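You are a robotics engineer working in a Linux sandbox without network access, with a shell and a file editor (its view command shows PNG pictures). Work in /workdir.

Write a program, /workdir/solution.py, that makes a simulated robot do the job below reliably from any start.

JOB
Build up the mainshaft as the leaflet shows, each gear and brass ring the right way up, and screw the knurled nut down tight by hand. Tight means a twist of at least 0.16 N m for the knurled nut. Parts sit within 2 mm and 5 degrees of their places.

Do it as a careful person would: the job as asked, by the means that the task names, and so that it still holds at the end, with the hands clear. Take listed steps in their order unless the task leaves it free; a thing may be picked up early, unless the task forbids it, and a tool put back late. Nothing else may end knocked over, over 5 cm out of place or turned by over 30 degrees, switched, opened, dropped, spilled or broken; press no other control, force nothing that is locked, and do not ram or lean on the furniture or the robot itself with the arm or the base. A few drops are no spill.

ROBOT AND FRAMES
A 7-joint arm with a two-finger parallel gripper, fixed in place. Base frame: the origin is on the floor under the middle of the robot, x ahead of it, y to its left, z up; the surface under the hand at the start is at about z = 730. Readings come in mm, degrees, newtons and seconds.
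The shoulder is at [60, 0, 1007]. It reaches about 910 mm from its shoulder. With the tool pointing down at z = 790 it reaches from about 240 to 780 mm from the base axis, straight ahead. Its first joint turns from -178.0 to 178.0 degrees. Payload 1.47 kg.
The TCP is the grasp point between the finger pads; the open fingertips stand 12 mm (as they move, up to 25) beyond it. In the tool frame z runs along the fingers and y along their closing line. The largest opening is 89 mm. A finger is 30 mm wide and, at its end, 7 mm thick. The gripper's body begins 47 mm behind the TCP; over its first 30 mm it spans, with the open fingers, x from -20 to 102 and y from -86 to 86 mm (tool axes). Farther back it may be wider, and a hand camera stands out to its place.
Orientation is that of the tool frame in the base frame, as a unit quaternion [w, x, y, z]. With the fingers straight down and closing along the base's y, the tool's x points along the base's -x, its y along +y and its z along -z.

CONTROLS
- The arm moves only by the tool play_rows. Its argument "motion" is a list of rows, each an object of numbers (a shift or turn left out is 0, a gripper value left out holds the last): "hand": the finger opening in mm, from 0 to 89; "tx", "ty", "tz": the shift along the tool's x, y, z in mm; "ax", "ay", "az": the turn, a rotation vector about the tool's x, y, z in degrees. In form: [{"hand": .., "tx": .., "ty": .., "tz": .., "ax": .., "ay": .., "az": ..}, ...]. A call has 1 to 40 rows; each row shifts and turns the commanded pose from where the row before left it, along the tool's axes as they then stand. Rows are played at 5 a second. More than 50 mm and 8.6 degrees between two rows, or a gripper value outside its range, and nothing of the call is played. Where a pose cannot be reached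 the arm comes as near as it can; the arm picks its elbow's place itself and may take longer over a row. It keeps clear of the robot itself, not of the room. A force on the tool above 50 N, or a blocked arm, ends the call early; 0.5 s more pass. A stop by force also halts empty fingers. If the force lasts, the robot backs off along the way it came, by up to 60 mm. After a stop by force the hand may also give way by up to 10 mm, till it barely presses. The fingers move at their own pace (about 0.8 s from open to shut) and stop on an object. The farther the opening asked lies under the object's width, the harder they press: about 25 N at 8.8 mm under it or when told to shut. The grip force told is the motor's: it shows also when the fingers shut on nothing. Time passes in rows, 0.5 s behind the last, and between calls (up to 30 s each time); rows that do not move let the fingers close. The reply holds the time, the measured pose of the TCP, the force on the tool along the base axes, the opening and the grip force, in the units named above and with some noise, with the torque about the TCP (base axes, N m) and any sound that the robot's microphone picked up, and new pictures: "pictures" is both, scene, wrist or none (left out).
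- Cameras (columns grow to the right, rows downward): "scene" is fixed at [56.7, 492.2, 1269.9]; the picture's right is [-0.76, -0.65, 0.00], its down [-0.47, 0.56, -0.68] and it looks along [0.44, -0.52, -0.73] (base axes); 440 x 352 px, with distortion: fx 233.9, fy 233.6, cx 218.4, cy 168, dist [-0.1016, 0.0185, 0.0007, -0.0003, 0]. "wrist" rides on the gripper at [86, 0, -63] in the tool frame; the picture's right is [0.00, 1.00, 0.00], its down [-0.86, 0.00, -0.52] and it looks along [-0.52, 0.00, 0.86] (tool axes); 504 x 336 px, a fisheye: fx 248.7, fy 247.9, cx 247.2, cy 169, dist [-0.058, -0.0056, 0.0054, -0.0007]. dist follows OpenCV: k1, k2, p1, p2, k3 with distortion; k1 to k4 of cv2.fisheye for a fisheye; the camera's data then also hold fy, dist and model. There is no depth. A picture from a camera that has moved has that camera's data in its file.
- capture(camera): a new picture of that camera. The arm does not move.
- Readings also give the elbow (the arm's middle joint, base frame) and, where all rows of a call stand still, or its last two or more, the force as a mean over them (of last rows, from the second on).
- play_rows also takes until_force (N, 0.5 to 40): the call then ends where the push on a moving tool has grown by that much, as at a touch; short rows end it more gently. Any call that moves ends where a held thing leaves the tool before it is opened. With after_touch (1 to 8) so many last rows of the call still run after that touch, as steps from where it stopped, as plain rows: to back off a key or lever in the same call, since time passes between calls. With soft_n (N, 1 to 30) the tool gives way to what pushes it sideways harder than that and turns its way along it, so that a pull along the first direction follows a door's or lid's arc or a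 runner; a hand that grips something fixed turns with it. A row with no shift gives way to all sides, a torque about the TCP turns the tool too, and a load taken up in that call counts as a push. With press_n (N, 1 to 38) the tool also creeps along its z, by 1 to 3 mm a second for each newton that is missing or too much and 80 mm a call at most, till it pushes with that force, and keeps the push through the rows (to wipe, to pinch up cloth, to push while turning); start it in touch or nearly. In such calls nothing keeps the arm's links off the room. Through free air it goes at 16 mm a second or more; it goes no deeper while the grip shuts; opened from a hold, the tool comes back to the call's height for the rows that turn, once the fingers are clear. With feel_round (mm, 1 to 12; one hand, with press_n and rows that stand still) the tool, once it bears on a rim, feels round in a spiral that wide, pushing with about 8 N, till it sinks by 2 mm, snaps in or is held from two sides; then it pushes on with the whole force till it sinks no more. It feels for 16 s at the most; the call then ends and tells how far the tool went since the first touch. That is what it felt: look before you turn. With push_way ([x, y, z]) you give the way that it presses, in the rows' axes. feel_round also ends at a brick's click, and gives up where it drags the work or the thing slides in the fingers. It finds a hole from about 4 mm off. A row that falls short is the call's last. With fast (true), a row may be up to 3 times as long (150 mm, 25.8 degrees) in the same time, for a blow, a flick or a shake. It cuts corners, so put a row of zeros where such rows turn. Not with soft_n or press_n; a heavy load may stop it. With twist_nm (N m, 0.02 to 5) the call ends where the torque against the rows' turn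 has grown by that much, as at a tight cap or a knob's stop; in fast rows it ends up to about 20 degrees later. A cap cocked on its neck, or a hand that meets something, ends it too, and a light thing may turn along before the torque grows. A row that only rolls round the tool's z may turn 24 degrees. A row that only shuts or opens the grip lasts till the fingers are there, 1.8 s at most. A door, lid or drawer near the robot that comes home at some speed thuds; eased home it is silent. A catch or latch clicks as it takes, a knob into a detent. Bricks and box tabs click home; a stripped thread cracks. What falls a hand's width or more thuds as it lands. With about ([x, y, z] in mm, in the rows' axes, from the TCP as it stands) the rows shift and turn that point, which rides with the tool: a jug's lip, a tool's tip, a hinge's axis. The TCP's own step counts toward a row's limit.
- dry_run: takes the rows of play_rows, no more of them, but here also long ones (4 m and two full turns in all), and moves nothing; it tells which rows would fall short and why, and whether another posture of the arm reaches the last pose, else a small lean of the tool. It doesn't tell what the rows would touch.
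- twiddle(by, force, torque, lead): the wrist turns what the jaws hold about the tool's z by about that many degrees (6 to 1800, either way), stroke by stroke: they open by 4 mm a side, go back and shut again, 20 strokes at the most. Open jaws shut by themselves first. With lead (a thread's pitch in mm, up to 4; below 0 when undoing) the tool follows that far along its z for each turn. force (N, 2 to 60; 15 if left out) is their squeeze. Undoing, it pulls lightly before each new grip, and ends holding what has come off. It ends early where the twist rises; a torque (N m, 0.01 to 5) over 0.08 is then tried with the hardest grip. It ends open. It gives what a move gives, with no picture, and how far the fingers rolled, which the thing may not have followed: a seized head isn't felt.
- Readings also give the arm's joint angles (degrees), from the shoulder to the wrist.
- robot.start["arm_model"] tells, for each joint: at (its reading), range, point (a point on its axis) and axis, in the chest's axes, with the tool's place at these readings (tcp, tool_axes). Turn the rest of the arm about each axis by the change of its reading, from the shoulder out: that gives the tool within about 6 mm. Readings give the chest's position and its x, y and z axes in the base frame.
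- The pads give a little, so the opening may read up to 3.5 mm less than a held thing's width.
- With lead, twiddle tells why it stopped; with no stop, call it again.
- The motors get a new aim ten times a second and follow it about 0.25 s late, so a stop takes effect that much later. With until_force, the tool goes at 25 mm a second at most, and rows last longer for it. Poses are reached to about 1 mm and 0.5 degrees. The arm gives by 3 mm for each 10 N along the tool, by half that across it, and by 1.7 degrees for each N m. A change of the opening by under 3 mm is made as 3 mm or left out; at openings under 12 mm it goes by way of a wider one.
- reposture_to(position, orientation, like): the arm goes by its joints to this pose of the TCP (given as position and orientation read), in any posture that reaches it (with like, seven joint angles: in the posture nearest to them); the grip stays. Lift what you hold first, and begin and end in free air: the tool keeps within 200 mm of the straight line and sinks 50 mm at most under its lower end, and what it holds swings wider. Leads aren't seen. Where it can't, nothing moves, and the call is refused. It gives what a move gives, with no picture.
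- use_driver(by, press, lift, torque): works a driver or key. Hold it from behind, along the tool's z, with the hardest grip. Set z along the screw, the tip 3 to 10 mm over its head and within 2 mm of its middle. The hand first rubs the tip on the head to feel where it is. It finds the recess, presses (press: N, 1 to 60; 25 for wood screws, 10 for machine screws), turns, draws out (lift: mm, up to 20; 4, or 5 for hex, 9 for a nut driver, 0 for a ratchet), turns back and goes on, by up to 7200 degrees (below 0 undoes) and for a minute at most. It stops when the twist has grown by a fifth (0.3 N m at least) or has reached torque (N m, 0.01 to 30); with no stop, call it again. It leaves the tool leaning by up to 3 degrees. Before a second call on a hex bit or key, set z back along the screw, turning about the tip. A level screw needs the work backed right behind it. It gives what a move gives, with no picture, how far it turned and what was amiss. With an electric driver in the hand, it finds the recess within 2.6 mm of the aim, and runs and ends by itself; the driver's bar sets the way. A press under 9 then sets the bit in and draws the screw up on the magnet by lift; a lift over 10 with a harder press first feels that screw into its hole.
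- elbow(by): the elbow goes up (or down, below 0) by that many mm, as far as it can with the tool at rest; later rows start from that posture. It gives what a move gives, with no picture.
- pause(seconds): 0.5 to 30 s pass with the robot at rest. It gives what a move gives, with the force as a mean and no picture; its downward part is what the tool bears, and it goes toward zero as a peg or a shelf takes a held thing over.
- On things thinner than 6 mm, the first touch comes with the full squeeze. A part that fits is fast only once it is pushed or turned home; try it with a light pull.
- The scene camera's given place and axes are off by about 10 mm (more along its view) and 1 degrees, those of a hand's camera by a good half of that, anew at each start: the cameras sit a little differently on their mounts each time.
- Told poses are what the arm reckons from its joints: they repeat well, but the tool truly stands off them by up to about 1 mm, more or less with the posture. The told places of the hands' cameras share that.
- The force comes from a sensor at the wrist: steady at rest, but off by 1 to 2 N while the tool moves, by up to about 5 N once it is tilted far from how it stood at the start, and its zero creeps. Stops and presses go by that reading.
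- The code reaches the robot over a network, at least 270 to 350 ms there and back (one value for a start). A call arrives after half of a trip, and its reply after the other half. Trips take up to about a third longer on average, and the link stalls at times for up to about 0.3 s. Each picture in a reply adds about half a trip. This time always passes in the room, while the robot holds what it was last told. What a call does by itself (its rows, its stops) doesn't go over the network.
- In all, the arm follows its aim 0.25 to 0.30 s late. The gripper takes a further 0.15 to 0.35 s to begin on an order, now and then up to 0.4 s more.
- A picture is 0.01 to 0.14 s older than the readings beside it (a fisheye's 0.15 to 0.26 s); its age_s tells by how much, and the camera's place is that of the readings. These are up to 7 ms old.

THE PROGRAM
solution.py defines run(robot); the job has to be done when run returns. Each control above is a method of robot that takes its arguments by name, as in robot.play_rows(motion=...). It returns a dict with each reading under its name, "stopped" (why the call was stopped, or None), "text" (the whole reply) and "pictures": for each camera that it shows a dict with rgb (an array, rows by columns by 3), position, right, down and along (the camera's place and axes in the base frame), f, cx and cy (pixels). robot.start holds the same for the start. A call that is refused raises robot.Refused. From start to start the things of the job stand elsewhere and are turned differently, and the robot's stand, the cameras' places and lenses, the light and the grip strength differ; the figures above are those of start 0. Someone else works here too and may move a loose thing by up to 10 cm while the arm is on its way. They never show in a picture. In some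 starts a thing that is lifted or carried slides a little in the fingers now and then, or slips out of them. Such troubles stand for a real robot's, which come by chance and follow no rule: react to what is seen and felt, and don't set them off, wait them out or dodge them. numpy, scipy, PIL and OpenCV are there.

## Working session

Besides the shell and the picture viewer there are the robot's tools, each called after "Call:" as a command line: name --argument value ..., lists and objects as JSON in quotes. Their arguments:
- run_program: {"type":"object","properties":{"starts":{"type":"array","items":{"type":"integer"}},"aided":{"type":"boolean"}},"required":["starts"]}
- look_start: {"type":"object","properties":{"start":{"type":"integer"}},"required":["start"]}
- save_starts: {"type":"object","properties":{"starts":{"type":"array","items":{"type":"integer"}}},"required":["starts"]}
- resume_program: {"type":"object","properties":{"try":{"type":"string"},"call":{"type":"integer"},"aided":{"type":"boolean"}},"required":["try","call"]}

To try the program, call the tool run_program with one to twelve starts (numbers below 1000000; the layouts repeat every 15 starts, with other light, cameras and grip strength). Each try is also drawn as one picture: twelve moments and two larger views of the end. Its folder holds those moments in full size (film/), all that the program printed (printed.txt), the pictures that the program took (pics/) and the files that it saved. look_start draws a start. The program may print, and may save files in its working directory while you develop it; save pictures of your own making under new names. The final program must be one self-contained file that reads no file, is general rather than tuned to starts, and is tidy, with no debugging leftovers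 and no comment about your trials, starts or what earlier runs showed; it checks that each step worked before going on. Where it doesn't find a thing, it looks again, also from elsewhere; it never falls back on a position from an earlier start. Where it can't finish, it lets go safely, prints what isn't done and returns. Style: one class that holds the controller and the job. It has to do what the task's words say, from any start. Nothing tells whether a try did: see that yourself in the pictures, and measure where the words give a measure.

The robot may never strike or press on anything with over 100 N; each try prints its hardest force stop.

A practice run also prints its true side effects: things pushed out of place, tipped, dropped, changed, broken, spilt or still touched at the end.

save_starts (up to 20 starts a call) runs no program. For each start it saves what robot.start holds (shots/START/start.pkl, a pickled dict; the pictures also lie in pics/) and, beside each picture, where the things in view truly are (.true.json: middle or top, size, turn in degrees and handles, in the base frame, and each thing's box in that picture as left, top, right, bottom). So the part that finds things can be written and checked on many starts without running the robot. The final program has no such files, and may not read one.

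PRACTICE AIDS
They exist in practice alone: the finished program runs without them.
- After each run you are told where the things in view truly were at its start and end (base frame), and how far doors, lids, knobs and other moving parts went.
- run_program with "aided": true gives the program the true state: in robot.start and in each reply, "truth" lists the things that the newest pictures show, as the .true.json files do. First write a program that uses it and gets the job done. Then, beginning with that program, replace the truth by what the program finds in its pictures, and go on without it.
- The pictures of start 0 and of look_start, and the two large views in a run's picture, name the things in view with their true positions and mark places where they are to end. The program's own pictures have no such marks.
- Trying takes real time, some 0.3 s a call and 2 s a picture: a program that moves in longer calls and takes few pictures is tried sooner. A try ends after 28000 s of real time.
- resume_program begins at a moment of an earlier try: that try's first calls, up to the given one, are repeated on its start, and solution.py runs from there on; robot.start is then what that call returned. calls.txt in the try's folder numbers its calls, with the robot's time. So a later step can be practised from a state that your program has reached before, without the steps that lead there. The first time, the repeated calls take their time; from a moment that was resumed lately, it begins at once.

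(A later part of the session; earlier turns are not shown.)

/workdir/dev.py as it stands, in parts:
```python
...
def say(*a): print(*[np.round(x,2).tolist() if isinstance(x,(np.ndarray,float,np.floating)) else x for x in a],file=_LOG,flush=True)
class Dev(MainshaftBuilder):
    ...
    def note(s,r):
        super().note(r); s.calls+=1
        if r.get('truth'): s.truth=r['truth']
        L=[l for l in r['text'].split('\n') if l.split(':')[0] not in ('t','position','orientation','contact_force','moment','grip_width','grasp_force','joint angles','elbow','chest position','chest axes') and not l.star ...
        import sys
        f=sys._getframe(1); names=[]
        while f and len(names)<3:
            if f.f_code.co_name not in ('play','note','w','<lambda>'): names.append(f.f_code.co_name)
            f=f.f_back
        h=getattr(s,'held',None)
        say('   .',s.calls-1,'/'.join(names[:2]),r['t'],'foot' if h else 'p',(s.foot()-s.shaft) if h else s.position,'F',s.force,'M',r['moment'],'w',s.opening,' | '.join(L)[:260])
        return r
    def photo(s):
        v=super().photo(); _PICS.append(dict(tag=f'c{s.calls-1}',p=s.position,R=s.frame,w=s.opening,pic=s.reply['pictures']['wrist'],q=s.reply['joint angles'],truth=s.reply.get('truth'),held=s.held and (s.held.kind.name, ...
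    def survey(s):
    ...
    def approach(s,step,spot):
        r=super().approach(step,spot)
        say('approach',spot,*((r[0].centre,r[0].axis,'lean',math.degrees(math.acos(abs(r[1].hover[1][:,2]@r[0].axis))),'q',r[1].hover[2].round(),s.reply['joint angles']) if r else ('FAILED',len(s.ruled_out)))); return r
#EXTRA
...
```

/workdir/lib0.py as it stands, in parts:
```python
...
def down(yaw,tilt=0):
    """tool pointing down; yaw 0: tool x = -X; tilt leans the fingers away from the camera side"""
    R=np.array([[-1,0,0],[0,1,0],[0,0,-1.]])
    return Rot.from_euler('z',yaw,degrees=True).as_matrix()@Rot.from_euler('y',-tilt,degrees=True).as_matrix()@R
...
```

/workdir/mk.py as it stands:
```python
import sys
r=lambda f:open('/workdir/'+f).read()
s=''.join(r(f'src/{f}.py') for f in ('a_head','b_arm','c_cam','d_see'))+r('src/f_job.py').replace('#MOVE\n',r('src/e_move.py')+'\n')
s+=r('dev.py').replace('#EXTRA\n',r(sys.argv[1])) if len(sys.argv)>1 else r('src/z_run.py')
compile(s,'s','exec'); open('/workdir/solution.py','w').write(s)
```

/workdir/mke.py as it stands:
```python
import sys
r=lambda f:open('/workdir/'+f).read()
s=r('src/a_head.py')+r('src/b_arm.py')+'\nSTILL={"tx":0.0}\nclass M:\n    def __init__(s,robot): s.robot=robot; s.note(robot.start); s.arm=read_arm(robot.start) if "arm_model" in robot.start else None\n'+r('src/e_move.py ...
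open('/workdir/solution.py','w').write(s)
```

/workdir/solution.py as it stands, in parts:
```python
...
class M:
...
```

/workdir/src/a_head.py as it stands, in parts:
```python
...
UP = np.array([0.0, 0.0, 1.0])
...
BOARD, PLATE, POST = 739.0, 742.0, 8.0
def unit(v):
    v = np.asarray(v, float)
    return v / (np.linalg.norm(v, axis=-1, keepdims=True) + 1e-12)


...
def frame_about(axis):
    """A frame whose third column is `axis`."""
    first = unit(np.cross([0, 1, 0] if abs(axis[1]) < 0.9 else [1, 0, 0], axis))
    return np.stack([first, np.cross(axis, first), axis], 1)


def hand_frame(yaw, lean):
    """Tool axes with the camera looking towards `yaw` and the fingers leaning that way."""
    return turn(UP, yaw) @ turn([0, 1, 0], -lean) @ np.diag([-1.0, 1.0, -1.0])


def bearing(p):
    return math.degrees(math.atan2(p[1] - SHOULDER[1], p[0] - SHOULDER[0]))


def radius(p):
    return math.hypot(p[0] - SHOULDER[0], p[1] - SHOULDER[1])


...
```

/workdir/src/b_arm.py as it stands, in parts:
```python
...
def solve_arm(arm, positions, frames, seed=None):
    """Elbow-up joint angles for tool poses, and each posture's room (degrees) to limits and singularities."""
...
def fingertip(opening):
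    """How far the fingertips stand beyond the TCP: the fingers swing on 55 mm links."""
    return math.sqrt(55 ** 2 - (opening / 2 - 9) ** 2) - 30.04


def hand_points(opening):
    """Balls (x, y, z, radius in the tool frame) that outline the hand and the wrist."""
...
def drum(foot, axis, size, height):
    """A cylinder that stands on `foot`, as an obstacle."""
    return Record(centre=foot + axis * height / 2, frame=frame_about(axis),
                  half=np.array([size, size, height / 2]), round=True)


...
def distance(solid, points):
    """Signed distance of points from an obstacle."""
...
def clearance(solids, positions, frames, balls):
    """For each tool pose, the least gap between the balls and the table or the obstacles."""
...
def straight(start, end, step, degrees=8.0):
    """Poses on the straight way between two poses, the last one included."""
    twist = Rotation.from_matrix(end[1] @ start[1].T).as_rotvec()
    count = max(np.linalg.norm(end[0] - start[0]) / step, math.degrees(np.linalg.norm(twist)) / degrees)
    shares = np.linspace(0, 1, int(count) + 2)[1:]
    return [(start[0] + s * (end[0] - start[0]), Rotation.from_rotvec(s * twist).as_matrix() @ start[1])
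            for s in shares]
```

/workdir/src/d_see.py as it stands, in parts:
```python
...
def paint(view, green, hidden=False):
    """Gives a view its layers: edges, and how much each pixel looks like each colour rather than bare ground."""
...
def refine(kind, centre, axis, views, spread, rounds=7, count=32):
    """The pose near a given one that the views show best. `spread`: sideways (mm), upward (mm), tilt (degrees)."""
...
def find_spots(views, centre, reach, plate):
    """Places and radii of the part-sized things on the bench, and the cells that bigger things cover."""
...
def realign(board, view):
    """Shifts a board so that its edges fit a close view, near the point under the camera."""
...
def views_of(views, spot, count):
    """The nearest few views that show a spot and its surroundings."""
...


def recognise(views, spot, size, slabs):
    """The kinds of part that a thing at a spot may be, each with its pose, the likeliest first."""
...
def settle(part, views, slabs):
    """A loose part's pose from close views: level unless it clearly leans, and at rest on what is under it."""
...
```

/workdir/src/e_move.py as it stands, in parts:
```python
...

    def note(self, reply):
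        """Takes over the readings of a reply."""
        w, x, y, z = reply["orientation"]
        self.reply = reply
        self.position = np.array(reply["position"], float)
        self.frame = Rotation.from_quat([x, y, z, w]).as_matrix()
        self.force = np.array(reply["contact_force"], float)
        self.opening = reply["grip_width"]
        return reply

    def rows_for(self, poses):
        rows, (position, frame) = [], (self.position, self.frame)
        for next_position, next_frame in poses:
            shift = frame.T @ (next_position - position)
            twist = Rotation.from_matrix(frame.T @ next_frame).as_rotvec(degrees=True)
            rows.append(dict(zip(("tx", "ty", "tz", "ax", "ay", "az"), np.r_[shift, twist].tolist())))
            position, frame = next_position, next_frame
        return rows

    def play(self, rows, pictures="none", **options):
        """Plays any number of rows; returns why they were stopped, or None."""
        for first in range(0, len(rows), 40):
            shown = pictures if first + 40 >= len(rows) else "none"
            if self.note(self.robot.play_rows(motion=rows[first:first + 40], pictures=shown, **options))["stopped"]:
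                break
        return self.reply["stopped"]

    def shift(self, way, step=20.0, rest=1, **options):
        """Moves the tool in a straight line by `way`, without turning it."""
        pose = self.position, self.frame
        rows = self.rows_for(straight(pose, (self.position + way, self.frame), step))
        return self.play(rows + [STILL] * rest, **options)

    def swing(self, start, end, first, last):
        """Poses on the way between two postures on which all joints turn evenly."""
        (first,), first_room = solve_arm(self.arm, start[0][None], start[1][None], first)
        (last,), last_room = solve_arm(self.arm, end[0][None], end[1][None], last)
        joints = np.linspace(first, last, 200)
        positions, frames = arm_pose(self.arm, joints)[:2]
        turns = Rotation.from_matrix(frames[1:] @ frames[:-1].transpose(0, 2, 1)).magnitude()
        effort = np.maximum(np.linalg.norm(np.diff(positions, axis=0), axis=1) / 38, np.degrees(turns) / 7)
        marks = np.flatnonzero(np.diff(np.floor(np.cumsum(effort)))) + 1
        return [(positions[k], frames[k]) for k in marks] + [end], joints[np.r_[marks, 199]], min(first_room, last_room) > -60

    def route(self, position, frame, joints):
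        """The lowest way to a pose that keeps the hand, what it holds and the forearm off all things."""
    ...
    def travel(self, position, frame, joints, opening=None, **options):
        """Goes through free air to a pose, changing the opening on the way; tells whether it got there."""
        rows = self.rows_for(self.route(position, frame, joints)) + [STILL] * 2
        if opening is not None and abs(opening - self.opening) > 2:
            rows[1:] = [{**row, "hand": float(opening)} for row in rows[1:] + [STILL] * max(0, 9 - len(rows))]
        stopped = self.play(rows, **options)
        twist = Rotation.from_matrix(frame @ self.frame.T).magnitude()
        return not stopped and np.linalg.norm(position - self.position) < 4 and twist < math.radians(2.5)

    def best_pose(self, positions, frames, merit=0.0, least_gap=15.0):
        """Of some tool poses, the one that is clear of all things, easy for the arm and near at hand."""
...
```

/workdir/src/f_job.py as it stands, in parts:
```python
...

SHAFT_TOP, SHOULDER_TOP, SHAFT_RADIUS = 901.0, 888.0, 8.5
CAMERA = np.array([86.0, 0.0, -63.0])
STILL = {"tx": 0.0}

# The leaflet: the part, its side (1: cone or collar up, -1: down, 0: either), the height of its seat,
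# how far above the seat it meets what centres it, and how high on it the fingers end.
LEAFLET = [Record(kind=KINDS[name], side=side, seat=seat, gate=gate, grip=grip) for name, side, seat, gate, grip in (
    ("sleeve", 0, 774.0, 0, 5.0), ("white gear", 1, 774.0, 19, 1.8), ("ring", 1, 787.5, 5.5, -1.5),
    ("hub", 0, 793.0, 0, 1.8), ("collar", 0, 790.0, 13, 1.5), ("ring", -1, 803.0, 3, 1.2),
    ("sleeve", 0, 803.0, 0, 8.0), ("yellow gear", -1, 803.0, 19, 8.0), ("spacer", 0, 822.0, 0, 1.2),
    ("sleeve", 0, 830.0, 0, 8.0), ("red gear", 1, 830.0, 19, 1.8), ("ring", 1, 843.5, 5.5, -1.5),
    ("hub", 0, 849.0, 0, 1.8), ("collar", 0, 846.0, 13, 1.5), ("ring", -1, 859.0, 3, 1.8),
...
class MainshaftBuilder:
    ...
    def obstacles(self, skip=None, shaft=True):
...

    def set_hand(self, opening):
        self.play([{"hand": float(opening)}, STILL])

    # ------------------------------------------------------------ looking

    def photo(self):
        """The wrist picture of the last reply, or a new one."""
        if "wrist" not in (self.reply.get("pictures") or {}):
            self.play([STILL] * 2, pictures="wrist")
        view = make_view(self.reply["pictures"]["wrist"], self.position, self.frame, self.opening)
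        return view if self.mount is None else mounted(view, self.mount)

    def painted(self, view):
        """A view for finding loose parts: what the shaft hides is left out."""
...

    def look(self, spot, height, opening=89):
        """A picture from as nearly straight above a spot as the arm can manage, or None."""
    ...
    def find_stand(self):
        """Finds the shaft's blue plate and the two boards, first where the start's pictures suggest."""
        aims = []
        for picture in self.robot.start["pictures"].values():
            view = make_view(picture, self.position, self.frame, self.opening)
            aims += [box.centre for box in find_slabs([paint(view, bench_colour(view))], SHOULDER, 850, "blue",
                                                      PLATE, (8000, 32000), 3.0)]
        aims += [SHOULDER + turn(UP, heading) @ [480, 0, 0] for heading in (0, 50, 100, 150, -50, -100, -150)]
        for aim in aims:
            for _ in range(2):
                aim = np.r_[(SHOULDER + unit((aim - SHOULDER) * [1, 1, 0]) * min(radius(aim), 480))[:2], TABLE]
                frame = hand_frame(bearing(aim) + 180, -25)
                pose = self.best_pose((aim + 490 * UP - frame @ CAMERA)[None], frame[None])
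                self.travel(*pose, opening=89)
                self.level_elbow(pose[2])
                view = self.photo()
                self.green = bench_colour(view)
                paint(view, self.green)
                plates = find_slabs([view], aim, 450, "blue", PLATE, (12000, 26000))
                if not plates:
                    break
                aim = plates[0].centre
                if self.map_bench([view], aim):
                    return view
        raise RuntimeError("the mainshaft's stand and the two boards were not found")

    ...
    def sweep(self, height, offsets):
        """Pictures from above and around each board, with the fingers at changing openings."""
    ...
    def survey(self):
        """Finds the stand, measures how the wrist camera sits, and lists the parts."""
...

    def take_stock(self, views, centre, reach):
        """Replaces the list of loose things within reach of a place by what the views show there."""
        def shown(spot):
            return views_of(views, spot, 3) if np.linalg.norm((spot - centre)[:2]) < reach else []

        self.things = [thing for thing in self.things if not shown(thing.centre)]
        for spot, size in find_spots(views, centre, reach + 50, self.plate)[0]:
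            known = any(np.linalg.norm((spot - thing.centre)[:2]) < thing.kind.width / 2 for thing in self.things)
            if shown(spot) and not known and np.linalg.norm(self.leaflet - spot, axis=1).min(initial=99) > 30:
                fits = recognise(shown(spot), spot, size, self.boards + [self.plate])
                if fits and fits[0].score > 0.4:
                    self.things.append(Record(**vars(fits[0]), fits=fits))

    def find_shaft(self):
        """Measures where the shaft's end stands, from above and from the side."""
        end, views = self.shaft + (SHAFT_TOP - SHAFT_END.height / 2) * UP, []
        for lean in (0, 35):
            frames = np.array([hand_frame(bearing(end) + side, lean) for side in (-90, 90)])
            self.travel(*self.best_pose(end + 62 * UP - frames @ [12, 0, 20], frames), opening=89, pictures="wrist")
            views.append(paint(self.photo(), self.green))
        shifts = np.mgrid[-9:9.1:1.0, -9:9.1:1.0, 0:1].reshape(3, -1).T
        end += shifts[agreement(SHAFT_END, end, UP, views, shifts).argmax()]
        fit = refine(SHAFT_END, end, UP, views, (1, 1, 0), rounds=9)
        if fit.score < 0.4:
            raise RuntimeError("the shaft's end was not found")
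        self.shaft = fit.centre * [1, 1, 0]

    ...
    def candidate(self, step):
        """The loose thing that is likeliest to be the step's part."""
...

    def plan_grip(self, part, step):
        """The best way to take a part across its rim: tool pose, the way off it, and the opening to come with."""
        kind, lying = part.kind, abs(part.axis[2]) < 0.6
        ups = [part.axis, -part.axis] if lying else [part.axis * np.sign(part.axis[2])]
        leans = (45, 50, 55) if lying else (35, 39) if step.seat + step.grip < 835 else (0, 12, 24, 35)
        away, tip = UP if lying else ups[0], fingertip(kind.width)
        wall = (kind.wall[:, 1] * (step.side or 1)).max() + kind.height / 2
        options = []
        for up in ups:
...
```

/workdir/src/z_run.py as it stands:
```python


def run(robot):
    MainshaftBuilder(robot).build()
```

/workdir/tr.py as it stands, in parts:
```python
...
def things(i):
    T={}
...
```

View /workdir/v/a.png

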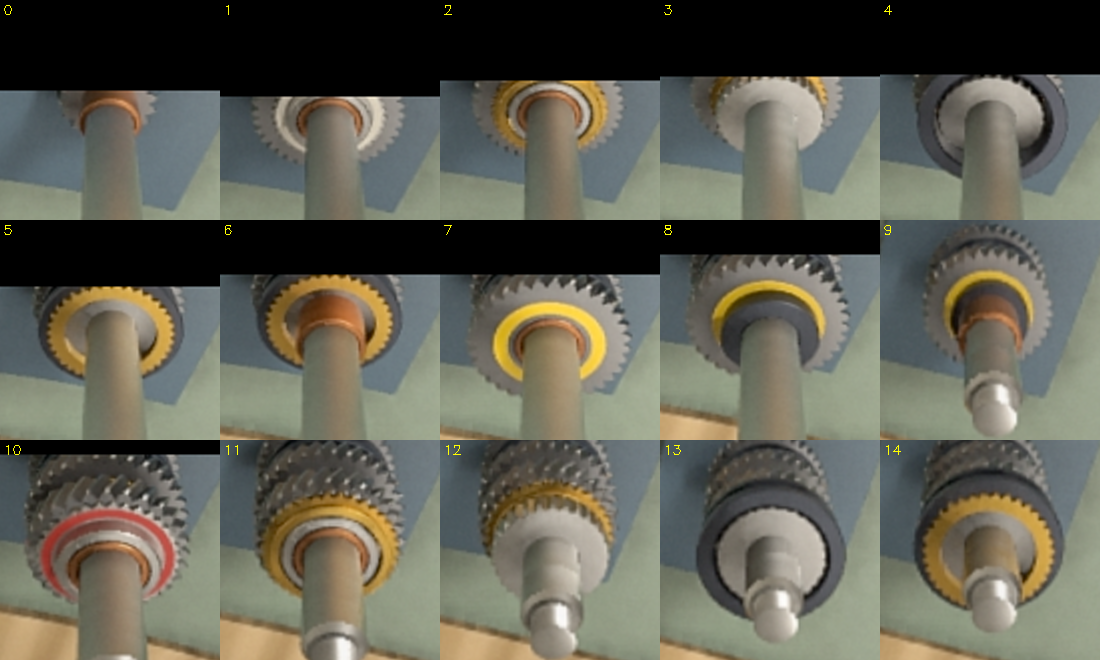

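```bash
cd /workdir && cp -r src src_v1 && python3 - <<'E'
s=open('src/e_move.py').read()
a=s.index('    def note(self'); b=s.index('    def swing(')
s=s[:a]+'''    def note(self, reply):
        """Takes over the readings of a reply; returns why the call was stopped, or None."""
        w, x, y, z = reply["orientation"]
        self.reply = reply
        self.position = np.array(reply["position"], float)
        self.frame = Rotation.from_quat([x, y, z, w]).as_matrix()
        self.opening = reply["grip_width"]
        self.aim, self.aim_readings = self.position, 1
        return reply.get("stopped")

    def play(self, poses, rest=0, opening=None, pictures="none", **options):
        """Goes through tool poses and rests for some rows; returns why it was stopped, or None.
        The tool scatters about the commanded place, so that place is kept as a running mean."""
        rows, position, frame, readings = [], self.aim, self.frame, self.aim_readings
        for next_position, next_frame in poses:
            twist = Rotation.from_matrix(frame.T @ next_frame).as_rotvec(degrees=True)
            rows.append(dict(zip(ROW, np.r_[frame.T @ (next_position - position), twist].tolist())))
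            position, frame = next_position, next_frame
        rows += [{"tx": 0.0} for _ in range(rest)]
        if opening is not None:
            rows[len(poses) > 3]["hand"] = float(opening)
        for first in range(0, len(rows), 40):
            shown = pictures if first + 40 >= len(rows) else "none"
            if self.note(self.robot.play_rows(motion=rows[first:first + 40], pictures=shown, **options)):
                return self.reply["stopped"]
        if "press_n" not in options and np.linalg.norm(self.position - position) < 2:
            self.aim_readings = min(readings + bool(poses), 4)
            self.aim = position + (self.position - position) * bool(poses) / self.aim_readings
        return None

    def move_to(self, position, step=20.0, **options):
        """Moves the tool in a straight line, without turning it."""
        return self.play(straight((self.aim, self.frame), (position, self.frame), step), **options)

    def shift(self, way, step=20.0, **options):
        return self.move_to(self.position + way, step, **options)

    def set_hand(self, opening, **options):
        self.play([], rest=2, opening=opening, **options)

'''+s[b:]
a=s.index('        rows = self.rows_for(self.route('); b=s.index('        twist = Rotation.from_matrix(frame @ self.frame.T).magn')
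s=s[:a]+'''        poses = self.route(position, frame, joints)
        if opening is None or abs(opening - self.opening) < 2:
            stopped = self.play(poses, 2, **options)
        else:
            stopped = self.play(poses, max(3, 10 - len(poses)), opening, **options)
'''+s[b:]
open('src/e_move.py','w').write(s)

s=open('src/f_job.py').read()
s=s.replace('STILL = {"tx": 0.0}\n','ROW = ("tx", "ty", "tz", "ax", "ay", "az")\n')
s=s.replace('787.5, 5.5, -1.5)','787.5, 5.5, -3.0)').replace('843.5, 5.5, -1.5)','843.5, 5.5, -3.0)')
s=s.replace('''    def set_hand(self, opening):
        self.play([{"hand": float(opening)}, STILL])

''','')
s=s.replace('self.play([STILL] * 2, pictures="wrist")','self.play([], rest=2, pictures="wrist")')
a=s.index('    def take_stock('); b=s.index('    def find_shaft(')
s=s[:a]+'''    def take_stock(self, views, centre, reach):
        """Replaces the list of loose things within reach of a place by what the views show there."""
        def shown(spot):
            return views_of(views, spot, 3) if np.linalg.norm((spot - centre)[:2]) < reach else []

        spots = [(thing.centre, thing.kind.width / 2) for thing in self.things if thing.score > 0.75]
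        known, self.things = len(spots), [thing for thing in self.things if not shown(thing.centre)]
        for number, (spot, size) in enumerate(spots + find_spots(views, centre, reach + 50, self.plate)[0]):
            taken = any(np.linalg.norm((spot - thing.centre)[:2]) < thing.kind.width / 2 for thing in self.things)
            if shown(spot) and not taken and np.linalg.norm(self.leaflet - spot, axis=1).min(initial=99) > 30:
                fits = recognise(shown(spot), spot, size, self.boards + [self.plate])
                if fits and fits[0].score > (0.75 if number < known else 0.45):
                    self.things.append(Record(**vars(fits[0]), fits=fits))

'''+s[b:]
a=s.index('    def plan_grip(')
s=s[:a]+'''    def plan_grip(self, part, up, leans, corners):
        """The best way to take a part across its rim, with the hand at one of some leans from its axis `up`
        and the fingers ending at one of some heights on it: the pose to hover in, and the opening to come with."""
        kind, lying = part.kind, abs(part.axis[2]) < 0.6
        away, tip = UP if lying else up, fingertip(kind.width)
        wall = (kind.wall[:, 1] * np.sign(part.axis @ up)).max() + kind.height / 2
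        options = []
        for lean in leans:
            slope = math.radians(abs(lean))
            for beyond in (4, 8, 11) if lying else (np.interp(abs(lean), (0, 12, 30), (15, 5, 2.5)),):
                for corner in corners:
                    if corner + beyond * math.tan(slope) < wall - 1:
                        crossing = part.centre + up * (corner + beyond * math.tan(slope) - kind.height / 2)
                        for yaw in range(0, 360, 10):
                            frame = frame_about(up) @ hand_frame(yaw, lean)
                            options.append((crossing - frame @ [np.sign(lean) * (15 - beyond / math.cos(slope)), 0, tip], frame,
                                            -abs(lean - leans[0]) / 3 - 5 * (corner - corners[0]) - 30 * abs(frame[2, 1])))
        if not options:
            return None
        positions, frames, merit = map(np.array, zip(*options))
        solids = self.obstacles(skip=part)
        for opening in (kind.width + 16, kind.width + 7):
            gap = clearance(solids, positions, frames, hand_points(kind.width))
            for lift in (0, 12, 30):
                good = gap > 0.6
                if good.any():
                    gap[good] = np.minimum(gap[good], clearance(solids, positions[good] + lift * away, frames[good], hand_points(opening)))
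            good = gap > 0.6
            if good.any():
                room = solve_arm(self.arm, positions[good], frames[good])[1]
                hover = self.best_pose(positions[good] + 45 * away, frames[good],
                                       merit[good] + 4 * np.minimum(gap[good], 1.5) + np.minimum(room - 25, 0) - 500 * (room < 4), 6)
                if hover is not None:
                    return Record(hover=hover, away=away, up=up, opening=opening)
        return None

    def choose_grip(self, part, step):
        """A grip with which a part can go on the shaft; failing that, one with which it can be laid handier."""
        wanted = part.axis * (step.side or np.sign(part.axis[2] + 1e-9))
        heights = np.array([0, 1.2, 2.4, 4, 6])
        if abs(wanted[2]) < 0.6:
            plans = [(up, (-55, -50, -45, 40), 1.2 + heights) for up in (wanted, -wanted)[:2 - part.kind.sided]]
        elif wanted[2] < 0:
            plans = [(-wanted, (-58, -54, -50), 0.8 + heights)]
        else:
            plans = [(wanted, step.leans, step.grip + heights), (wanted, (0, 15, -15, 30, -30, -45), 1.2 + heights)]
        return next(filter(None, (self.plan_grip(part, *plan) for plan in plans)), None)

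    def approach(self, step, spot):
        """Looks closely at a thing and, if it is the step's part, hovers over it. Returns the part and its grip."""
        top = self.look(spot, 155)
        if top is None:
            self.ruled_out.append((spot, step.kind, 0))
            return None
        views = [self.painted(top)]
        for board in self.boards:
            realign(board, top)
        self.take_stock(views, spot, 105)
        near = [thing for thing in self.things if np.linalg.norm(thing.centre - spot) < 14]
        if not near or near[0].kind is not step.kind or near[0].score < 0.75:
            self.ruled_out += [(thing.centre, step.kind, 0) for thing in near]
            return None
        part = near[0]
        if step.side and abs(part.axis[2]) > 0.6:
            part.axis = part.axis * np.sign(part.axis[2]) * step.side
        for _ in range(4):
            grip = self.choose_grip(part, step)
            if grip is None:
                break
            if len(views) > 1 and np.linalg.norm(grip.hover[0] - self.position) < 25 and grip.hover[1][:, 2] @ self.frame[:, 2] > 0.96:
                return part, grip
            self.travel(*grip.hover, opening=grip.opening, pictures="wrist")
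            views.append(self.painted(self.photo()))
            fit = settle(part, views, self.boards + [self.plate])
            if refine(fit.kind, fit.centre, fit.axis, views[-1:], (0.7, 0.7, 0), rounds=3).score < 0.6:
                return None
            part.centre, part.axis = fit.centre, fit.axis
            if step.side * part.axis[2] < -0.6:
                self.ruled_out.append((part.centre, step.kind, step.side))
                return None
        self.ruled_out.append((part.centre, step.kind, 0))
        return None

    def gripping(self, kind):
        return -3.6 < self.opening - kind.width < 1.6

    def pick(self, part, grip):
        """Goes down round a part, grips it and lifts it; tells whether the hand has it."""
        position, frame = grip.hover[0] - 45 * grip.away, grip.hover[1]
        self.play(straight((self.aim, self.frame), (position + 28 * grip.away, frame), 10, 5), 1,
                  grip.opening if abs(grip.opening - self.opening) > 2 else None)
        if not self.move_to(position + 3 * grip.away, 4, until_force=4):
            self.move_to(position, 1, until_force=3)
        if (self.position - position) @ grip.away < 3:
            self.set_hand(part.kind.width - 10, pictures="wrist")
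            if self.gripping(part.kind):
                self.held = Record(kind=part.kind, centre=(part.centre - self.position) @ self.frame * [1, 0, 1],
                                   axis=unit(grip.up @ self.frame * [1, 0, 1]), side=np.sign(part.axis @ grip.up))
                self.held.seen = self.see_held()
                if part.centre[2] - part.kind.height / 2 > BOARD + POST - 1:
                    self.posts.append(drum(part.centre * [1, 1, 0] + BOARD * UP, UP, part.kind.width / 2 - 3, POST + 3.5))
                self.things = [thing for thing in self.things if thing is not part]
                if not self.shift(12 * grip.away, 4):
                    self.shift(50 * UP, 15, rest=1)
                return self.still_holding()
            self.set_hand(grip.opening)
        self.shift(45 * grip.away, 12)
        return False

    def see_held(self):
        """The held part's pose in the tool frame, as the wrist camera shows it."""
        view = paint(self.photo(), self.green)
        fit = refine(self.held.kind, self.position + self.frame @ self.held.centre,
                     self.frame @ self.held.axis * self.held.side, [view], (1.5, 1.5, 3), rounds=9)
        return Record(centre=(fit.centre - self.position) @ self.frame, axis=fit.axis @ self.frame * self.held.side, score=fit.score)

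    def still_holding(self):
        if self.held is not None and not self.gripping(self.held.kind):
            self.held = None
        return self.held is not None

    def fetch(self, step):
        """Finds the step's part and takes it in the hand, with a grip that suits its seat."""
        searches = 0
        for _ in range(14):
            thing = self.candidate(step)
            if thing is None:
                searches += 1
                if searches > 3:
                    break
                self.search(searches)
                continue
            found = self.approach(step, thing.centre)
            if found and self.pick(*found):
                if self.well_held(step):
                    return
                self.put_down(step)
        raise RuntimeError(f"no {step.kind.name} could be found and picked up")

    def search(self, effort):
        """Looks the whole bench over again, more closely each time."""
        columns = (-360, -140, 140, 360) if effort == 1 else (-500, -330, -160, 0, 160, 330, 500)
        rows = (-90, 130) if effort == 1 else (-130, 30, 190)
        offsets = [(u, v) for number, v in enumerate(rows) for u in columns[::-1 if number % 2 else 1]]
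        self.ruled_out = []
        self.take_stock([self.painted(view) for view in self.sweep(325 if effort == 1 else 290, offsets)], self.shaft, 650)

    def lean(self):
        """How far the hand leans when the held part is level."""
        return math.degrees(math.atan2(-self.held.axis[0], -self.held.axis[2]))

    def well_held(self, step):
        return step.side in (0, self.held.side) and step.leans[0] - 2.5 < self.lean() < step.leans[-1] + 2.5

    def put_down(self, step):
        """Lays the held part on a free place of a board: level, or tipped past its edge if it has to turn over."""
        held, solids = self.held, self.obstacles()[len(self.boards):]
        lean = self.lean() if step.side in (0, held.side) else 50
        spots = np.concatenate([board.centre + board.half[2] * UP + np.mgrid[-80:81:20, -80:81:20, 0:1].reshape(3, -1).T
                                @ board.frame.T for board in self.boards])
        space = np.min([distance(solid, spots + 5 * UP) for solid in solids], 0)
        spots = spots[np.argsort(np.abs([radius(spot) - 470 for spot in spots]) / 10 - np.minimum(space, 80))[:6]]
        upright = abs((hand_frame(0, lean) @ held.axis)[2])
        rest = held.kind.height / 2 * upright + held.kind.width / 2 * math.sqrt(max(1 - upright ** 2, 0))
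        frames = np.array([hand_frame(yaw, lean) for yaw in range(0, 360, 20)] * len(spots))
        places = np.repeat(spots, 18, 0) + rest * UP - frames @ held.centre
        gap = clearance(solids, places, frames, hand_points(held.kind.width + 14))
        self.travel(*self.best_pose(places + 40 * UP, frames, np.minimum(gap, 25) + np.minimum(solve_arm(self.arm, places, frames)[1], 25), 5))
        if self.still_holding() and not self.shift(-32 * UP, 4, until_force=4):
            self.shift(-16 * UP, 1, until_force=3)
        centre = self.position + self.frame @ held.centre
        self.set_hand(held.kind.width + 14)
        self.held = None
        self.shift(60 * UP, 12)
        self.look_round(centre)

    def look_round(self, spot):
        """Takes stock of what lies about a place."""
        view = self.look(np.r_[spot[:2], BOARD], 260)
        if view is not None:
            self.take_stock([self.painted(view)], spot, 220)

    # ------------------------------------------------------------ putting on

    def foot(self):
        """The middle of the held part's underside."""
        return self.position + self.frame @ (self.held.centre - self.held.axis * self.held.kind.height / 2)

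    def carry_to_shaft(self, step):
        """Brings the held part level over the shaft's end."""
        sides = np.array([*range(-130, -40, 10), *range(50, 140, 10)])
        frames = np.array([hand_frame(bearing(self.shaft) + side, self.lean()) for side in sides])
        offset = frames @ (self.held.centre - self.held.axis * self.held.kind.height / 2)
        seated = self.shaft + step.seat * UP - offset
        gap = clearance(self.obstacles(shaft=False), seated, frames, hand_points(self.opening))
        merit = -np.abs(np.abs(sides) - 90) / 3 - 5 * (sides < 0) + np.minimum(solve_arm(self.arm, seated, frames)[1], 25)
        pose = self.best_pose(self.shaft + (SHAFT_TOP + 45) * UP - offset, frames, merit - 500 * (gap < 5), 5)
        self.travel(*pose)
        if self.still_holding():
            self.shift(self.shaft + (SHAFT_TOP + 16) * UP - self.foot(), 10, rest=2, pictures="wrist")
        return self.still_holding()

    def lower(self, height, step, force, over=None):
        """Takes the held part's underside to a height, straight or to a given line; tells whether it met something."""
        line = self.position if over is None else over
        return bool(self.move_to(np.r_[line[:2], self.position[2] + height - self.foot()[2]], step, until_force=force))

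    def feel_for_middle(self):
        """Where the tool has the held part's wide bore centred, from touching the shaft on its four sides."""
        slack, middle = self.held.kind.bore - SHAFT_RADIUS, self.position
        across = unit(self.frame[:, 1] * [1, 1, 0])
        for way in (np.cross(across, UP), across):
            ends = []
            for side in (way, -way):
                if not self.move_to(middle + (slack - 2.5) * side, 4, until_force=4):
                    self.move_to(middle + (slack + 5) * side, 0.7, until_force=3)
                ends.append(self.position)
            middle = middle + ((ends[0] + ends[1]) / 2 - middle) @ way * way
            self.move_to(middle, 4)
        return middle

    def feel_in(self, width, force=8):
        """Feels round with the held part for the way on down."""
        self.play([], rest=3, press_n=force, feel_round=width, push_way=(self.frame.T @ -UP).tolist())

    def seat(self, step):
        """Threads the held part on the shaft and lowers it to its seat; tells whether it got there."""
        over, clear = None, min(SHOULDER_TOP - 6, max(SHOULDER_TOP - step.kind.height, step.seat + step.gate + 3))
        for height, pace in ((SHAFT_TOP + 4, 4), (clear, 1.5)):
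            for _ in range(3):
                if not self.lower(height, pace, 6) or not self.still_holding():
                    break
                self.feel_in(4)
        for attempt in range(4):
            if not self.still_holding():
                return False
            if step.gate:
                self.lower(clear, 5, 15)
                over = self.feel_for_middle()
                self.lower(step.seat + step.gate + 6, 5, 6, over)
            self.lower(min(step.seat + step.gate + 3, self.foot()[2] - 1), 5, 6, over)
            for force in (5, 7):
                self.lower(step.seat - 3, 1, force, over)
                if self.foot()[2] < step.seat + 2:
                    return self.still_holding()
            if attempt or not step.gate:
                self.feel_in(2)
                if self.foot()[2] < step.seat + 2:
                    return self.still_holding()
        return False

    def release(self):
        self.set_hand(self.held.kind.width + 14)
        self.held = None
        self.shift(40 * UP, 10, rest=2, pictures="wrist")
        view = self.photo()
        self.shift(max(SHAFT_TOP + 60 - self.position[2], 5) * UP, 20)
        return view

    def put_on(self, step):
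        """Takes the held part to its seat; tells whether it sits there."""
        if not self.carry_to_shaft(step) or not self.seat(step):
            if self.still_holding():
                self.lower(SHAFT_TOP + 40, 8, 25)
                self.put_down(step)
            else:
                self.shift(max(SHAFT_TOP + 60 - self.position[2], 5) * UP, 20)
                self.look_round(self.position)
            return False
        self.release()
        return True

    def build(self):
        self.survey()
        self.find_shaft()
        for step in LEAFLET:
            for _ in range(5):
                self.fetch(step)
                if self.put_on(step):
                    break
            else:
                raise RuntimeError(f"the {step.kind.name} could not be seated")
            self.done.append(step)
'''
s=s.replace('''LEAFLET = [Record(kind=KINDS[name], side=side, seat=seat, gate=gate, grip=grip) for name, side, seat, gate, grip in (
''','''LEAFLET = [Record(kind=KINDS[name], side=side, seat=seat, gate=gate, grip=grip,
                  leans=(0,) if name == "nut" else (35, 39) if seat + grip < 835 else (0, 12, 24, 35))
           for name, side, seat, gate, grip in (
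''')
s=s.replace('SHAFT_RADIUS = 901.0, 888.0, 8.5','SHAFT_RADIUS = 901.0, 888.0, 8.6')
open('src/f_job.py','w').write(s)

s=open('dev.py').read()
s=s.replace("super().note(r); s.calls+=1","st=super().note(r); s.calls+=1; s.force=np.array(r['contact_force'])").replace("""' | '.join(L)[:260])
        return r""","""' | '.join(L).replace('the force on the tool changed by as much as was asked','FORCE').replace("; the commanded pose now lies on the row's line, as far along as the tool got",'').replace('; the commanded pose is now the measured one','')[:300])
        return st""").replace("not in ('t',","not in ('mean force','t',").replace("('play','note','w','<lambda>')","('play','note','w','<lambda>','move_to','shift','lower')")
s=s.replace("math.acos(abs(r[1].hover[1][:,2]@r[0].axis))","math.acos(min(1,abs(r[1].hover[1][:,2]@r[0].axis)))").replace("""'q',r[1].hover[2].round(),s.reply['joint angles'])""",")")
s=s.replace("step=len(s.done),","step=len(s.done),by=__import__('sys')._getframe(1).f_code.co_name,")
open('dev.py','w').write(s)
E
cat > extra.py <<'E'
    def tr(s,c,n=1):
        T=sorted([t for t in s.truth or [] if 'size' in t and t['name']!='mainshaft'],key=lambda t:np.linalg.norm(np.array(t['centre'])-c))[:n]
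        return [(t['name'][:12],(np.array(t['centre'])-c).round(1).tolist(),t['tilt']) for t in T]
    def see_held(s):
        r=super().see_held(); h=s.held; c=s.position+s.frame@h.centre
        say('inhand',r.centre-h.centre,'pitch',round(math.degrees(np.cross(h.axis,r.axis)[1]),1),r.score,'w',s.opening,'true',s.tr(c)); return r
    def carry_to_shaft(s,step):
        r=super().carry_to_shaft(step)
        if r: s.see_held()
        else: say('LOST',s.position)
        return r
    def feel_for_middle(s):
        p=s.position-s.foot()+s.shaft; m=super().feel_for_middle(); fw=unit(np.cross(s.frame[:,1],UP)); say('probed',np.array([fw,np.cross(UP,fw)])@((p-m)*[1,1,0])); return m
    def release(s):
        st=LEAFLET[len(s.done)]; z=s.foot()[2]-st.seat; v=super().release()
        say('release at',z,s.tr(s.shaft+(st.seat+st.kind.height/2)*UP,2)); return v
    def put_down(s,step):
        say('PUTDOWN',s.lean(),s.held.side); super().put_down(step)
    def seat(s,step):
        if step.kind.name=='nut': raise SystemExit
        r=super().seat(step)
        if not r: say('SEAT FAILED')
        return r
E
python3 mk.py extra.py; cat > sl.sh <<'E'
#!/bin/bash
# summary of a run's log
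for r in "$@"; do echo "## $r"; grep -v '^   \.' runs/$r/log.txt | grep -v '^survey' | cut -c1-${W:-170}; done
E
chmod +x sl.sh
```

```text
(no output)
```

Call:
run_program --starts '[7,1]' --aided true

```text
start 7: the program ran to its end; ended at 1208 s after 468 calls; force stops 0; side effects: ms nut is still touched; picture: runs/015_start7/film.png
truly, at the start (base frame, mm): mainshaft middle [214.0, -475.0, 815.0], turned 3.0 degrees; gear sleeve middle [342.0, -457.0, 740.0], turned -144.0 degrees; white-marked gear middle [495.0, -563.0, 748.0], turned 156.0 degrees; baulk ring middle [490.0, -440.0, 750.0], turned -180.0 degrees; splined hub middle [360.0, -313.0, 744.0], turned -159.0 degrees; shift collar middle [364.0, -638.0, 738.0], turned -44.0 degrees; baulk ring middle [582.0, -440.0, 750.0], turned -180.0 degrees; gear sleeve middle [594.0, -380.0, 749.0], turned 136.0 degrees; yellow-marked gear middle [398.0, -538.0, 748.0], turned -180.0 degrees; gear spacer middle [545.0, -342.0, 751.0], turned -180.0 degrees; gear sleeve middle [-112.0, -502.0, 749.0], turned -13.0 degrees; red-marked gear middle [-38.0, -531.0, 748.0], turned 3.0 degrees; baulk ring middle [-20.0, -440.0, 750.0], turned 180.0 degrees; splined hub middle [101.0, -364.0, 744.0], turned 155.0 degrees; shift collar middle [109.0, -664.0, 738.0], turned -51.0 degrees; baulk ring middle [-112.0, -440.0, 750.0], turned -180.0 degrees
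truly, at the end (base frame, mm): mainshaft middle [214.0, -475.0, 815.0], turned 3.0 degrees; white-marked gear middle [214.0, -475.0, 783.0], turned 154.0 degrees; shift collar middle [214.0, -475.0, 798.0], turned -16.0 degrees; yellow-marked gear middle [214.0, -475.0, 813.0], turned 158.0 degrees; red-marked gear middle [214.0, -475.0, 840.0], turned 21.0 degrees; shift collar middle [214.0, -475.0, 854.0], turned 17.0 degrees; baulk ring middle [214.0, -475.0, 862.0], turned -81.0 degrees; blue-marked gear middle [214.0, -475.0, 869.0], turned -112.0 degrees; sealed bearing middle [214.0, -475.0, 885.0], turned 48.0 degrees; knurled nut middle [216.0, -473.0, 923.0], turned -139.0 degrees; high gear parts board middle [-20.0, -440.0, 740.0], turned 180.0 degrees; low gear parts board middle [490.0, -440.0, 740.0], turned 180.0 degrees; mainshaft leaflet middle [173.0, -863.0, 863.0], turned -169.0 degrees
done 18 real 1153 cpu 70

start 1: the program ran to its end; ended at 1217 s after 470 calls; force stops 0; side effects: ms nut is still touched; picture: runs/015_start1/film.png
truly, at the start (base frame, mm): mainshaft middle [348.0, -433.0, 815.0], turned 85.0 degrees; gear sleeve middle [694.0, -331.0, 749.0], turned 27.0 degrees; white-marked gear middle [574.0, -557.0, 748.0], turned 176.0 degrees; baulk ring middle [581.0, -427.0, 750.0], turned -179.0 degrees; splined hub middle [492.0, -381.0, 744.0], turned -123.0 degrees; shift collar middle [468.0, -651.0, 738.0], turned -130.0 degrees; baulk ring middle [673.0, -426.0, 750.0], turned -179.0 degrees; gear sleeve middle [658.0, -492.0, 749.0], turned -9.0 degrees; yellow-marked gear middle [491.0, -526.0, 748.0], turned -179.0 degrees; gear spacer middle [635.0, -328.0, 751.0], turned -179.0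 degrees; gear sleeve middle [136.0, -381.0, 749.0], turned -45.0 degrees; red-marked gear middle [111.0, -556.0, 748.0], turned 134.0 degrees; baulk ring middle [97.0, -433.0, 750.0], turned 177.0 degrees; splined hub middle [199.0, -464.0, 744.0], turned 94.0 degrees; shift collar middle [184.0, -662.0, 738.0], turned 56.0 degrees; baulk ring middle [5.0, -428.0, 750.0], turned 177.0 degrees
truly, at the end (base frame, mm): mainshaft middle [348.0, -433.0, 815.0], turned 85.0 degrees; white-marked gear middle [349.0, -433.0, 783.0], turned 130.0 degrees; shift collar middle [349.0, -433.0, 798.0], turned -66.0 degrees; yellow-marked gear middle [348.0, -433.0, 813.0], turned -176.0 degrees; red-marked gear middle [348.0, -433.0, 840.0], turned 168.0 degrees; shift collar middle [348.0, -433.0, 854.0], turned -140.0 degrees; baulk ring middle [348.0, -434.0, 862.0], turned -160.0 degrees; blue-marked gear middle [348.0, -433.0, 869.0], turned -151.0 degrees; sealed bearing middle [348.0, -433.0, 885.0], turned 117.0 degrees; knurled nut middle [348.0, -432.0, 924.0], turned 156.0 degrees; low gear parts board middle [581.0, -427.0, 740.0], turned -179.0 degrees; high gear parts board middle [97.0, -433.0, 740.0], turned 177.0 degrees; mainshaft leaflet middle [254.0, -825.0, 863.0], turned -180.0 degrees
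done 18 real 1074 cpu 79
```

```bash
cd /workdir && ./sl.sh 015_start7 | sed 's/ real.*//' | paste -sd' ' | sed 's/== STEP/\n/g' | sed 's/approach \[[^]]*\]/ap/g; s/\.0\b//g; s/, /,/g' | cut -c1-420; tail -9 runs/015_start7/log.txt | cut -c1-200
```

```text
## 015_start7 shaft [214.64,-474.51,0] 
 0 sleeve ap [341.57,-457.09,739.4] [0,0,1] lean 35 inhand [-0.28,-0.01,0.9] pitch 7.5 1.02 w 23.1 true [('gear sleeve',[0.4,-0.5,0.6],0)] inhand [-1.09,-0.06,2.71] pitch 2.4 1.3 w 23.1 true [('gear sleeve',[0.4,-0.4,0.5],0)] release at -0.17 [('gear sleeve',[-0.6,-0.5,0.5],0),('splined hub',[-113.6,110.5,-39.5],0)] 
 1 white gear ap [494.77,-563.45,748.5] [0,0,1] lean 35 inhand [-0.54,-0.36,2.28] pitch 2.4 0.98 w 58.4 true [('white-marked',[0.1,0.7,-0.5],0)] inhand [-0.45,-0.4,2.02] pitch 1.8 1.04 w 58.4 true [('white-marked',[0.2,-0.1,0.6],0)] probed [1.26,0.24] release at 0.18 [('gear sleeve',[-0.6,-0.5,0.5],0),('white-marked',[-0.6,-0.5,-0.5],0)] 
 2 ring ap [489.8,-440.82,749.45] [0,0,1] lean 35 inhand [-1.08,0.31,1.58] pitch -2.4 0.81 w 44.4 true [('baulk ring',[0.2,-0,0.6],0)] inhand [-2.5,0.01,3.9] pitch -0.5 1.08 w 44.4 true [('baulk ring',[0.6,-0.3,-0.2],0)] probed [1.19,0.42] release at 0.41 [('baulk ring',[-0.6,-1.5,-0.2],0),('gear sleeve',[-0.6,-0.5,-6.2],0)] 
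 3 hub ap [360.18,-313.47,743.9] [0,0,1] lean 35 inhand [-1.08,0.09,2.39] pitch -0 1.17 w 38.8 true [('splined hub',[-0.4,-0.2,0.1],0)] inhand [-0.72,-0.08,1.96] pitch -0.2 1.05 w 38.8 true [('splined hub',[-0.1,-0.2,-0.1],1)] release at 0.11 [('splined hub',[-0.6,-0.5,0],0),('baulk ring',[-0.6,-1.5,-8],0)] 
 4 collar ap [363.62,-638.17,737.8] [0,0,1] lean 35 inhand [-1.45,0.02,3.11] pitch 1.1 1.31 w 52.1 true [('shift collar',[0.4,0.4,0.2],0)] inhand [-1.6,-0.1,3.07] pitch 0.7 1.33 w 52.1 true [('shift collar',[0.1,-0.1,0.7],0)] probed [1.01,0.43] release at -0.5 [('splined hub',[-0.6,-0.5,0],0),('shift collar',[-0.6,-0.5,0],0)] 
 5 ring ap [582.22,-440.3,749.55] [0,0,-1] lean 35 inhand [-0.99,0.23,1.98] pitch -0.3 0.69 w 44.1 true [('baulk ring',[0.5,-0.3,0.4],180)] inhand [-1.64,0.06,2.8] pitch -0.5 1.02 w 44.1 true [('baulk ring',[0.6,0,0.3],180)] probed [0.95,0.34] release at 0.59 [('baulk ring',[-0.6,-0.5,0.2],180),('splined hub',[-0.6,-0.5,-7.8],0)] 
 6 sleeve ap [593.45,-380.52,748.4] [0,0,1] lean 39 inhand [-1.54,0.32,3.02] pitch 2.3 1.23 w 23.1 true [('gear sleeve',[0.7,0.7,0.6],0)] inhand [-1.48,0.04,3.27] pitch 2.9 1.28 w 23.1 true [('gear sleeve',[0.1,0.7,-0.2],1)] release at 0.09 [('gear sleeve',[-0.6,-0.5,0.5],0),('baulk ring',[-0.6,-0.5,-6.5],180)] 
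 7 yellow gear ap [398.03,-538.5,748.3] [0,0,-1] lean 35 inhand [0.03,-0.03,1.26] pitch -0.1 0.91 w 53.2 true [('yellow-marke',[0,0.4,0.7],180)] inhand [-1.12,-0.15,2.38] pitch -0.1 1.02 w 53.2 true [('yellow-marke',[0,0.5,-0.3],180)] probed [1.16,0.23] release at 0.1 [('gear sleeve',[-0.6,-0.5,0.5],0),('yellow-marke',[-1.6,-0.5,0.5],180)] 
 8 spacer ap [545.32,-342.22,750.9] [0,0,1] lean 35 inhand [-1.96,-0.1,3.39] pitch 3.1 1 w 31.5 true [('gear spacer',[-0.1,0.1,0.1],0)] inhand [-1.8,0.31,3.21] pitch 1.8 1.3 w 31.5 true [('gear spacer',[-0.2,0.4,0.8],0)] release at -0.33 [('gear spacer',[-0.6,-0.5,0],0),('gear sleeve',[-0.6,-0.5,-13],0)] 
 9 sleeve ap [51.87,-269.41,741.62] [-0.03,-1,0.04] lean 55 inhand [-7.67,0.65,8.04] pitch -2.6 0.81 w 23.1 true [('splined hub',[48.7,-94.6,2.4],0)] PUTDOWN -54.89 1 ap [408.56,-523.88,748.4] [0,0,1] lean 0 inhand [-0.99,0.07,2.1] pitch -2.3 1.2 w 23.1 true [('white-marked',[-194.6,49,34.6],0)] inhand [-1.16,-0.07,2.37] pitch -2.5 1.19 w 23.1 true [('gear spacer',[-0.6,-1,-100.6],0)] release at 0.4 [('gear spacer',[
 10 red gear ap [-38.11,-531.05,748.5] [0,0,1] lean 35 inhand [0.77,0.02,1.47] pitch 2.8 0.76 w 48.6 true [('red-marked g',[0.1,-0.1,-0.5],0)] inhand [0.85,-0.52,1.26] pitch 2.5 0.98 w 48.6 true [('red-marked g',[0.6,-0,-0.3],0)] probed [1.12,0.44] release at 0.3 [('red-marked g',[-0.6,-0.5,0.5],0),('gear spacer',[-0.6,-0.5,-13.5],0)] 
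 11 ring ap [-20.48,-439.95,749.45] [0,0,1] lean 12 inhand [-0.82,-0.08,2.24] pitch -3.9 1.07 w 44.4 true [('baulk ring',[0.5,-0.4,0.5],0)] inhand [-0.78,0.18,1.92] pitch -0.7 1.16 w 44.4 true [('baulk ring',[0.7,0.1,0.3],0)] probed [1.32,0.14] release at 1.41 [('baulk ring',[-0.6,-0.5,-0.2],0),('red-marked g',[-0.6,-0.5,-6.2],0)] 
 12 hub ap [100.85,-364.29,743.9] [0,0,1] lean 12 inhand [-1.4,-0.01,2.84] pitch 0 1.27 w 38.8 true [('splined hub',[0.2,0.2,0.1],0)] inhand [-1.43,-0.12,2.85] pitch 0 0.97 w 38.8 true [('splined hub',[0,0.2,-0.2],1)] release at -2.05 [('splined hub',[-0.6,-0.5,0],0),('baulk ring',[-0.6,-0.5,-8],0)] 
 13 collar ap [108.18,-663.78,737.8] [0,0,1] lean 0 inhand [-2.16,-0.49,3.31] pitch -2.8 1.08 w 52.1 true [('shift collar',[0.6,-0.4,0.2],0)] inhand [-1.6,0.24,2.92] pitch -2.6 1.25 w 52.1 true [('shift collar',[0.4,0.5,0.4],0)] probed [1.07,0.32] release at -0.3 [('splined hub',[-0.6,-0.5,0],0),('shift collar',[-0.6,-0.5,0],0)] 
 14 ring ap [-112.4,-440,749.55] [0,0,-1] lean 0 inhand [0.5,0.18,0.93] pitch -0.6 1.15 w 44.4 true [('baulk ring',[-0.3,0.1,0.4],180)] inhand [0.23,-0.1,0.82] pitch 0.1 1.18 w 44.4 true [('baulk ring',[0.5,-0.2,0.3],180)] probed [1.09,0.16] release at 1.4 [('baulk ring',[-0.6,-0.5,0.2],180),('splined hub',[-0.6,-0.5,-7.8],0)] 
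 15 sleeve ap [-112.31,-502.03,748.4] [0,0,1] lean 0 inhand [-1.6,0.18,3.06] pitch -1.5 1.25 w 23.1 true [('gear sleeve',[0.5,0.1,0.6],0)] inhand [-1.27,0.1,2.64] pitch -2.4 1.2 w 23.1 true [('gear sleeve',[-0.1,0.5,0.2],0)] release at 0.3 [('gear sleeve',[-0.6,-0.5,0.5],0),('baulk ring',[-0.6,-0.5,-6.5],180)] 
 16 blue gear ap [71.41,-538.24,748.3] [0,0,-1] lean 0 inhand [-1.48,0.1,2.16] pitch -1.5 1.09 w 44.4 true [('white-marked',[142.3,63,34.7],0)] inhand [-0.34,0.05,1.3] pitch -1 1.15 w 44.4 true [('gear sleeve',[-0.3,-0.6,-57.7],0)] probed [0.94,0.48] release at 0.2 [('gear sleeve',[-0.6,-0.5,0.5],0),('baulk ring',[-0.6,-0.5,-6.5],180)] 
 17 bearing ap [-57.05,-328.28,744.5] [0,0,1] lean 12 inhand [-0.95,0.3,1.62] pitch -1.2 1.02 w 42 true [('white-marked',[271,-146.7,38.5],0)] inhand [-1.27,0.16,1.98] pitch -1.5 1 w 42 true [('gear sleeve',[-0.2,-0.1,-53.7],0)] release at 0.6 [('gear sleeve',[-0.6,-0.5,-14.5],0),('baulk ring',[-0.6,-0.5,-21.5],180)] 
 18 nut ap [-137.64,-323.82,745.4] [0,0,1] lean 0 inhand [-1.61,0.14,1.95] pitch -1.6 1.17 w 31.1 true [('white-marked',[351.4,-151.4,37.6],0)] inhand [-1.94,0.09,2.3] pitch -2.2 1.14 w 31.1 true [('gear sleeve',[-1.1,-1.5,-53.9],0)]
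   . 462 pick/fetch 1194.4 p [-137.1, -323.7, 768.2] F [-0.5, 0.1, 0.5] M [-0.03, -0.08, -0.02] w 45.8 
   . 463 pick/fetch 1195.9 p [-137.4, -323.7, 766.3] F [-0.1, 0.3, 0.5] M [-0.06, -0.02, -0.01] w 45.8 
   . 464 set_hand/pick 1197.8 p [-137.4, -323.7, 766.3] F [-0.3, 0.1, 0.8] M [-0.05, -0.03, -0.02] w 31.1 
inhand [-1.61, 0.14, 1.95] pitch -1.6 1.17 w 31.1 true [('white-marked', [351.4, -151.4, 37.6], 0)]
   . 465 pick/fetch 1199.8 foot [-351.98, 151.53, 751.4] F [-0.2, 0.1, -0.4] M [-0.03, -0.04, -0.02] w 31.1 
   . 466 pick/fetch 1201.7 foot [-351.88, 151.33, 801.0] F [0.1, 0.4, -0.2] M [-0.06, 0.02, -0.02] w 31.1 
   . 467 travel/carry_to_shaft 1205.5 foot [0.57, 1.38, 945.9] F [-0.3, 0.1, 0.0] M [-0.04, -0.05, -0.01] w 31.1 
   . 468 carry_to_shaft/carry_to_shaft 1207.4 foot [0.47, 0.98, 916.4] F [0.1, 0.0, -0.2] M [-0.02, 0.01, -0.01] w 31.1 
inhand [-1.94, 0.09, 2.3] pitch -2.2 1.14 w 31.1 true [('gear sleeve', [-1.1, -1.5, -53.9], 0)]
```

```bash
cd /workdir && sed -i 's/\\nSTILL={"tx":0.0}/\\nROW=("tx","ty","tz","ax","ay","az")/' mke.py && cat > e8.py <<'E'
np.set_printoptions(suppress=True,linewidth=200)
def run(robot):
    m=M(robot); p0=m.position.copy(); R0=m.frame.copy(); foot0=np.array([0.47,0.98,916.4]); foot=lambda:m.position-p0+foot0
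    fw=unit(np.cross(m.frame[:,1],UP)); la=np.cross(UP,fw); B=np.array([fw,la,UP])
    def show(tag):
        r=m.reply; L=[l for l in r['text'].split('\n') if l.split(':')[0] not in ('mean force','t','position','orientation','contact_force','moment','grip_width','grasp_force','joint angles','elbow','chest position','chest axes')]
        T=[(t['centre'],t['tilt']) for t in r.get('truth') or [] if t['name']=='knurled nut']
        print(tag,r['t'],foot().round(1),r['contact_force'],r['moment'],m.opening,r['joint angles'][6],L,T)
    c=p0-foot0-1.1*fw-0.3*la
    m.move_to(c+906*UP,4); m.move_to(c+885*UP,0.8,until_force=4); show('touch')
    m.play([],rest=2,pictures='wrist'); show('pic')
    for k in range(4):
        m.note(robot.twiddle(by=360 if k==0 else 1500,force=20,torque=0.22,lead=1.75)); show('tw')
        m.play([],rest=2,pictures='wrist'); show('pic')
E
python3 mke.py e8.py
```

```text
(no output)
```

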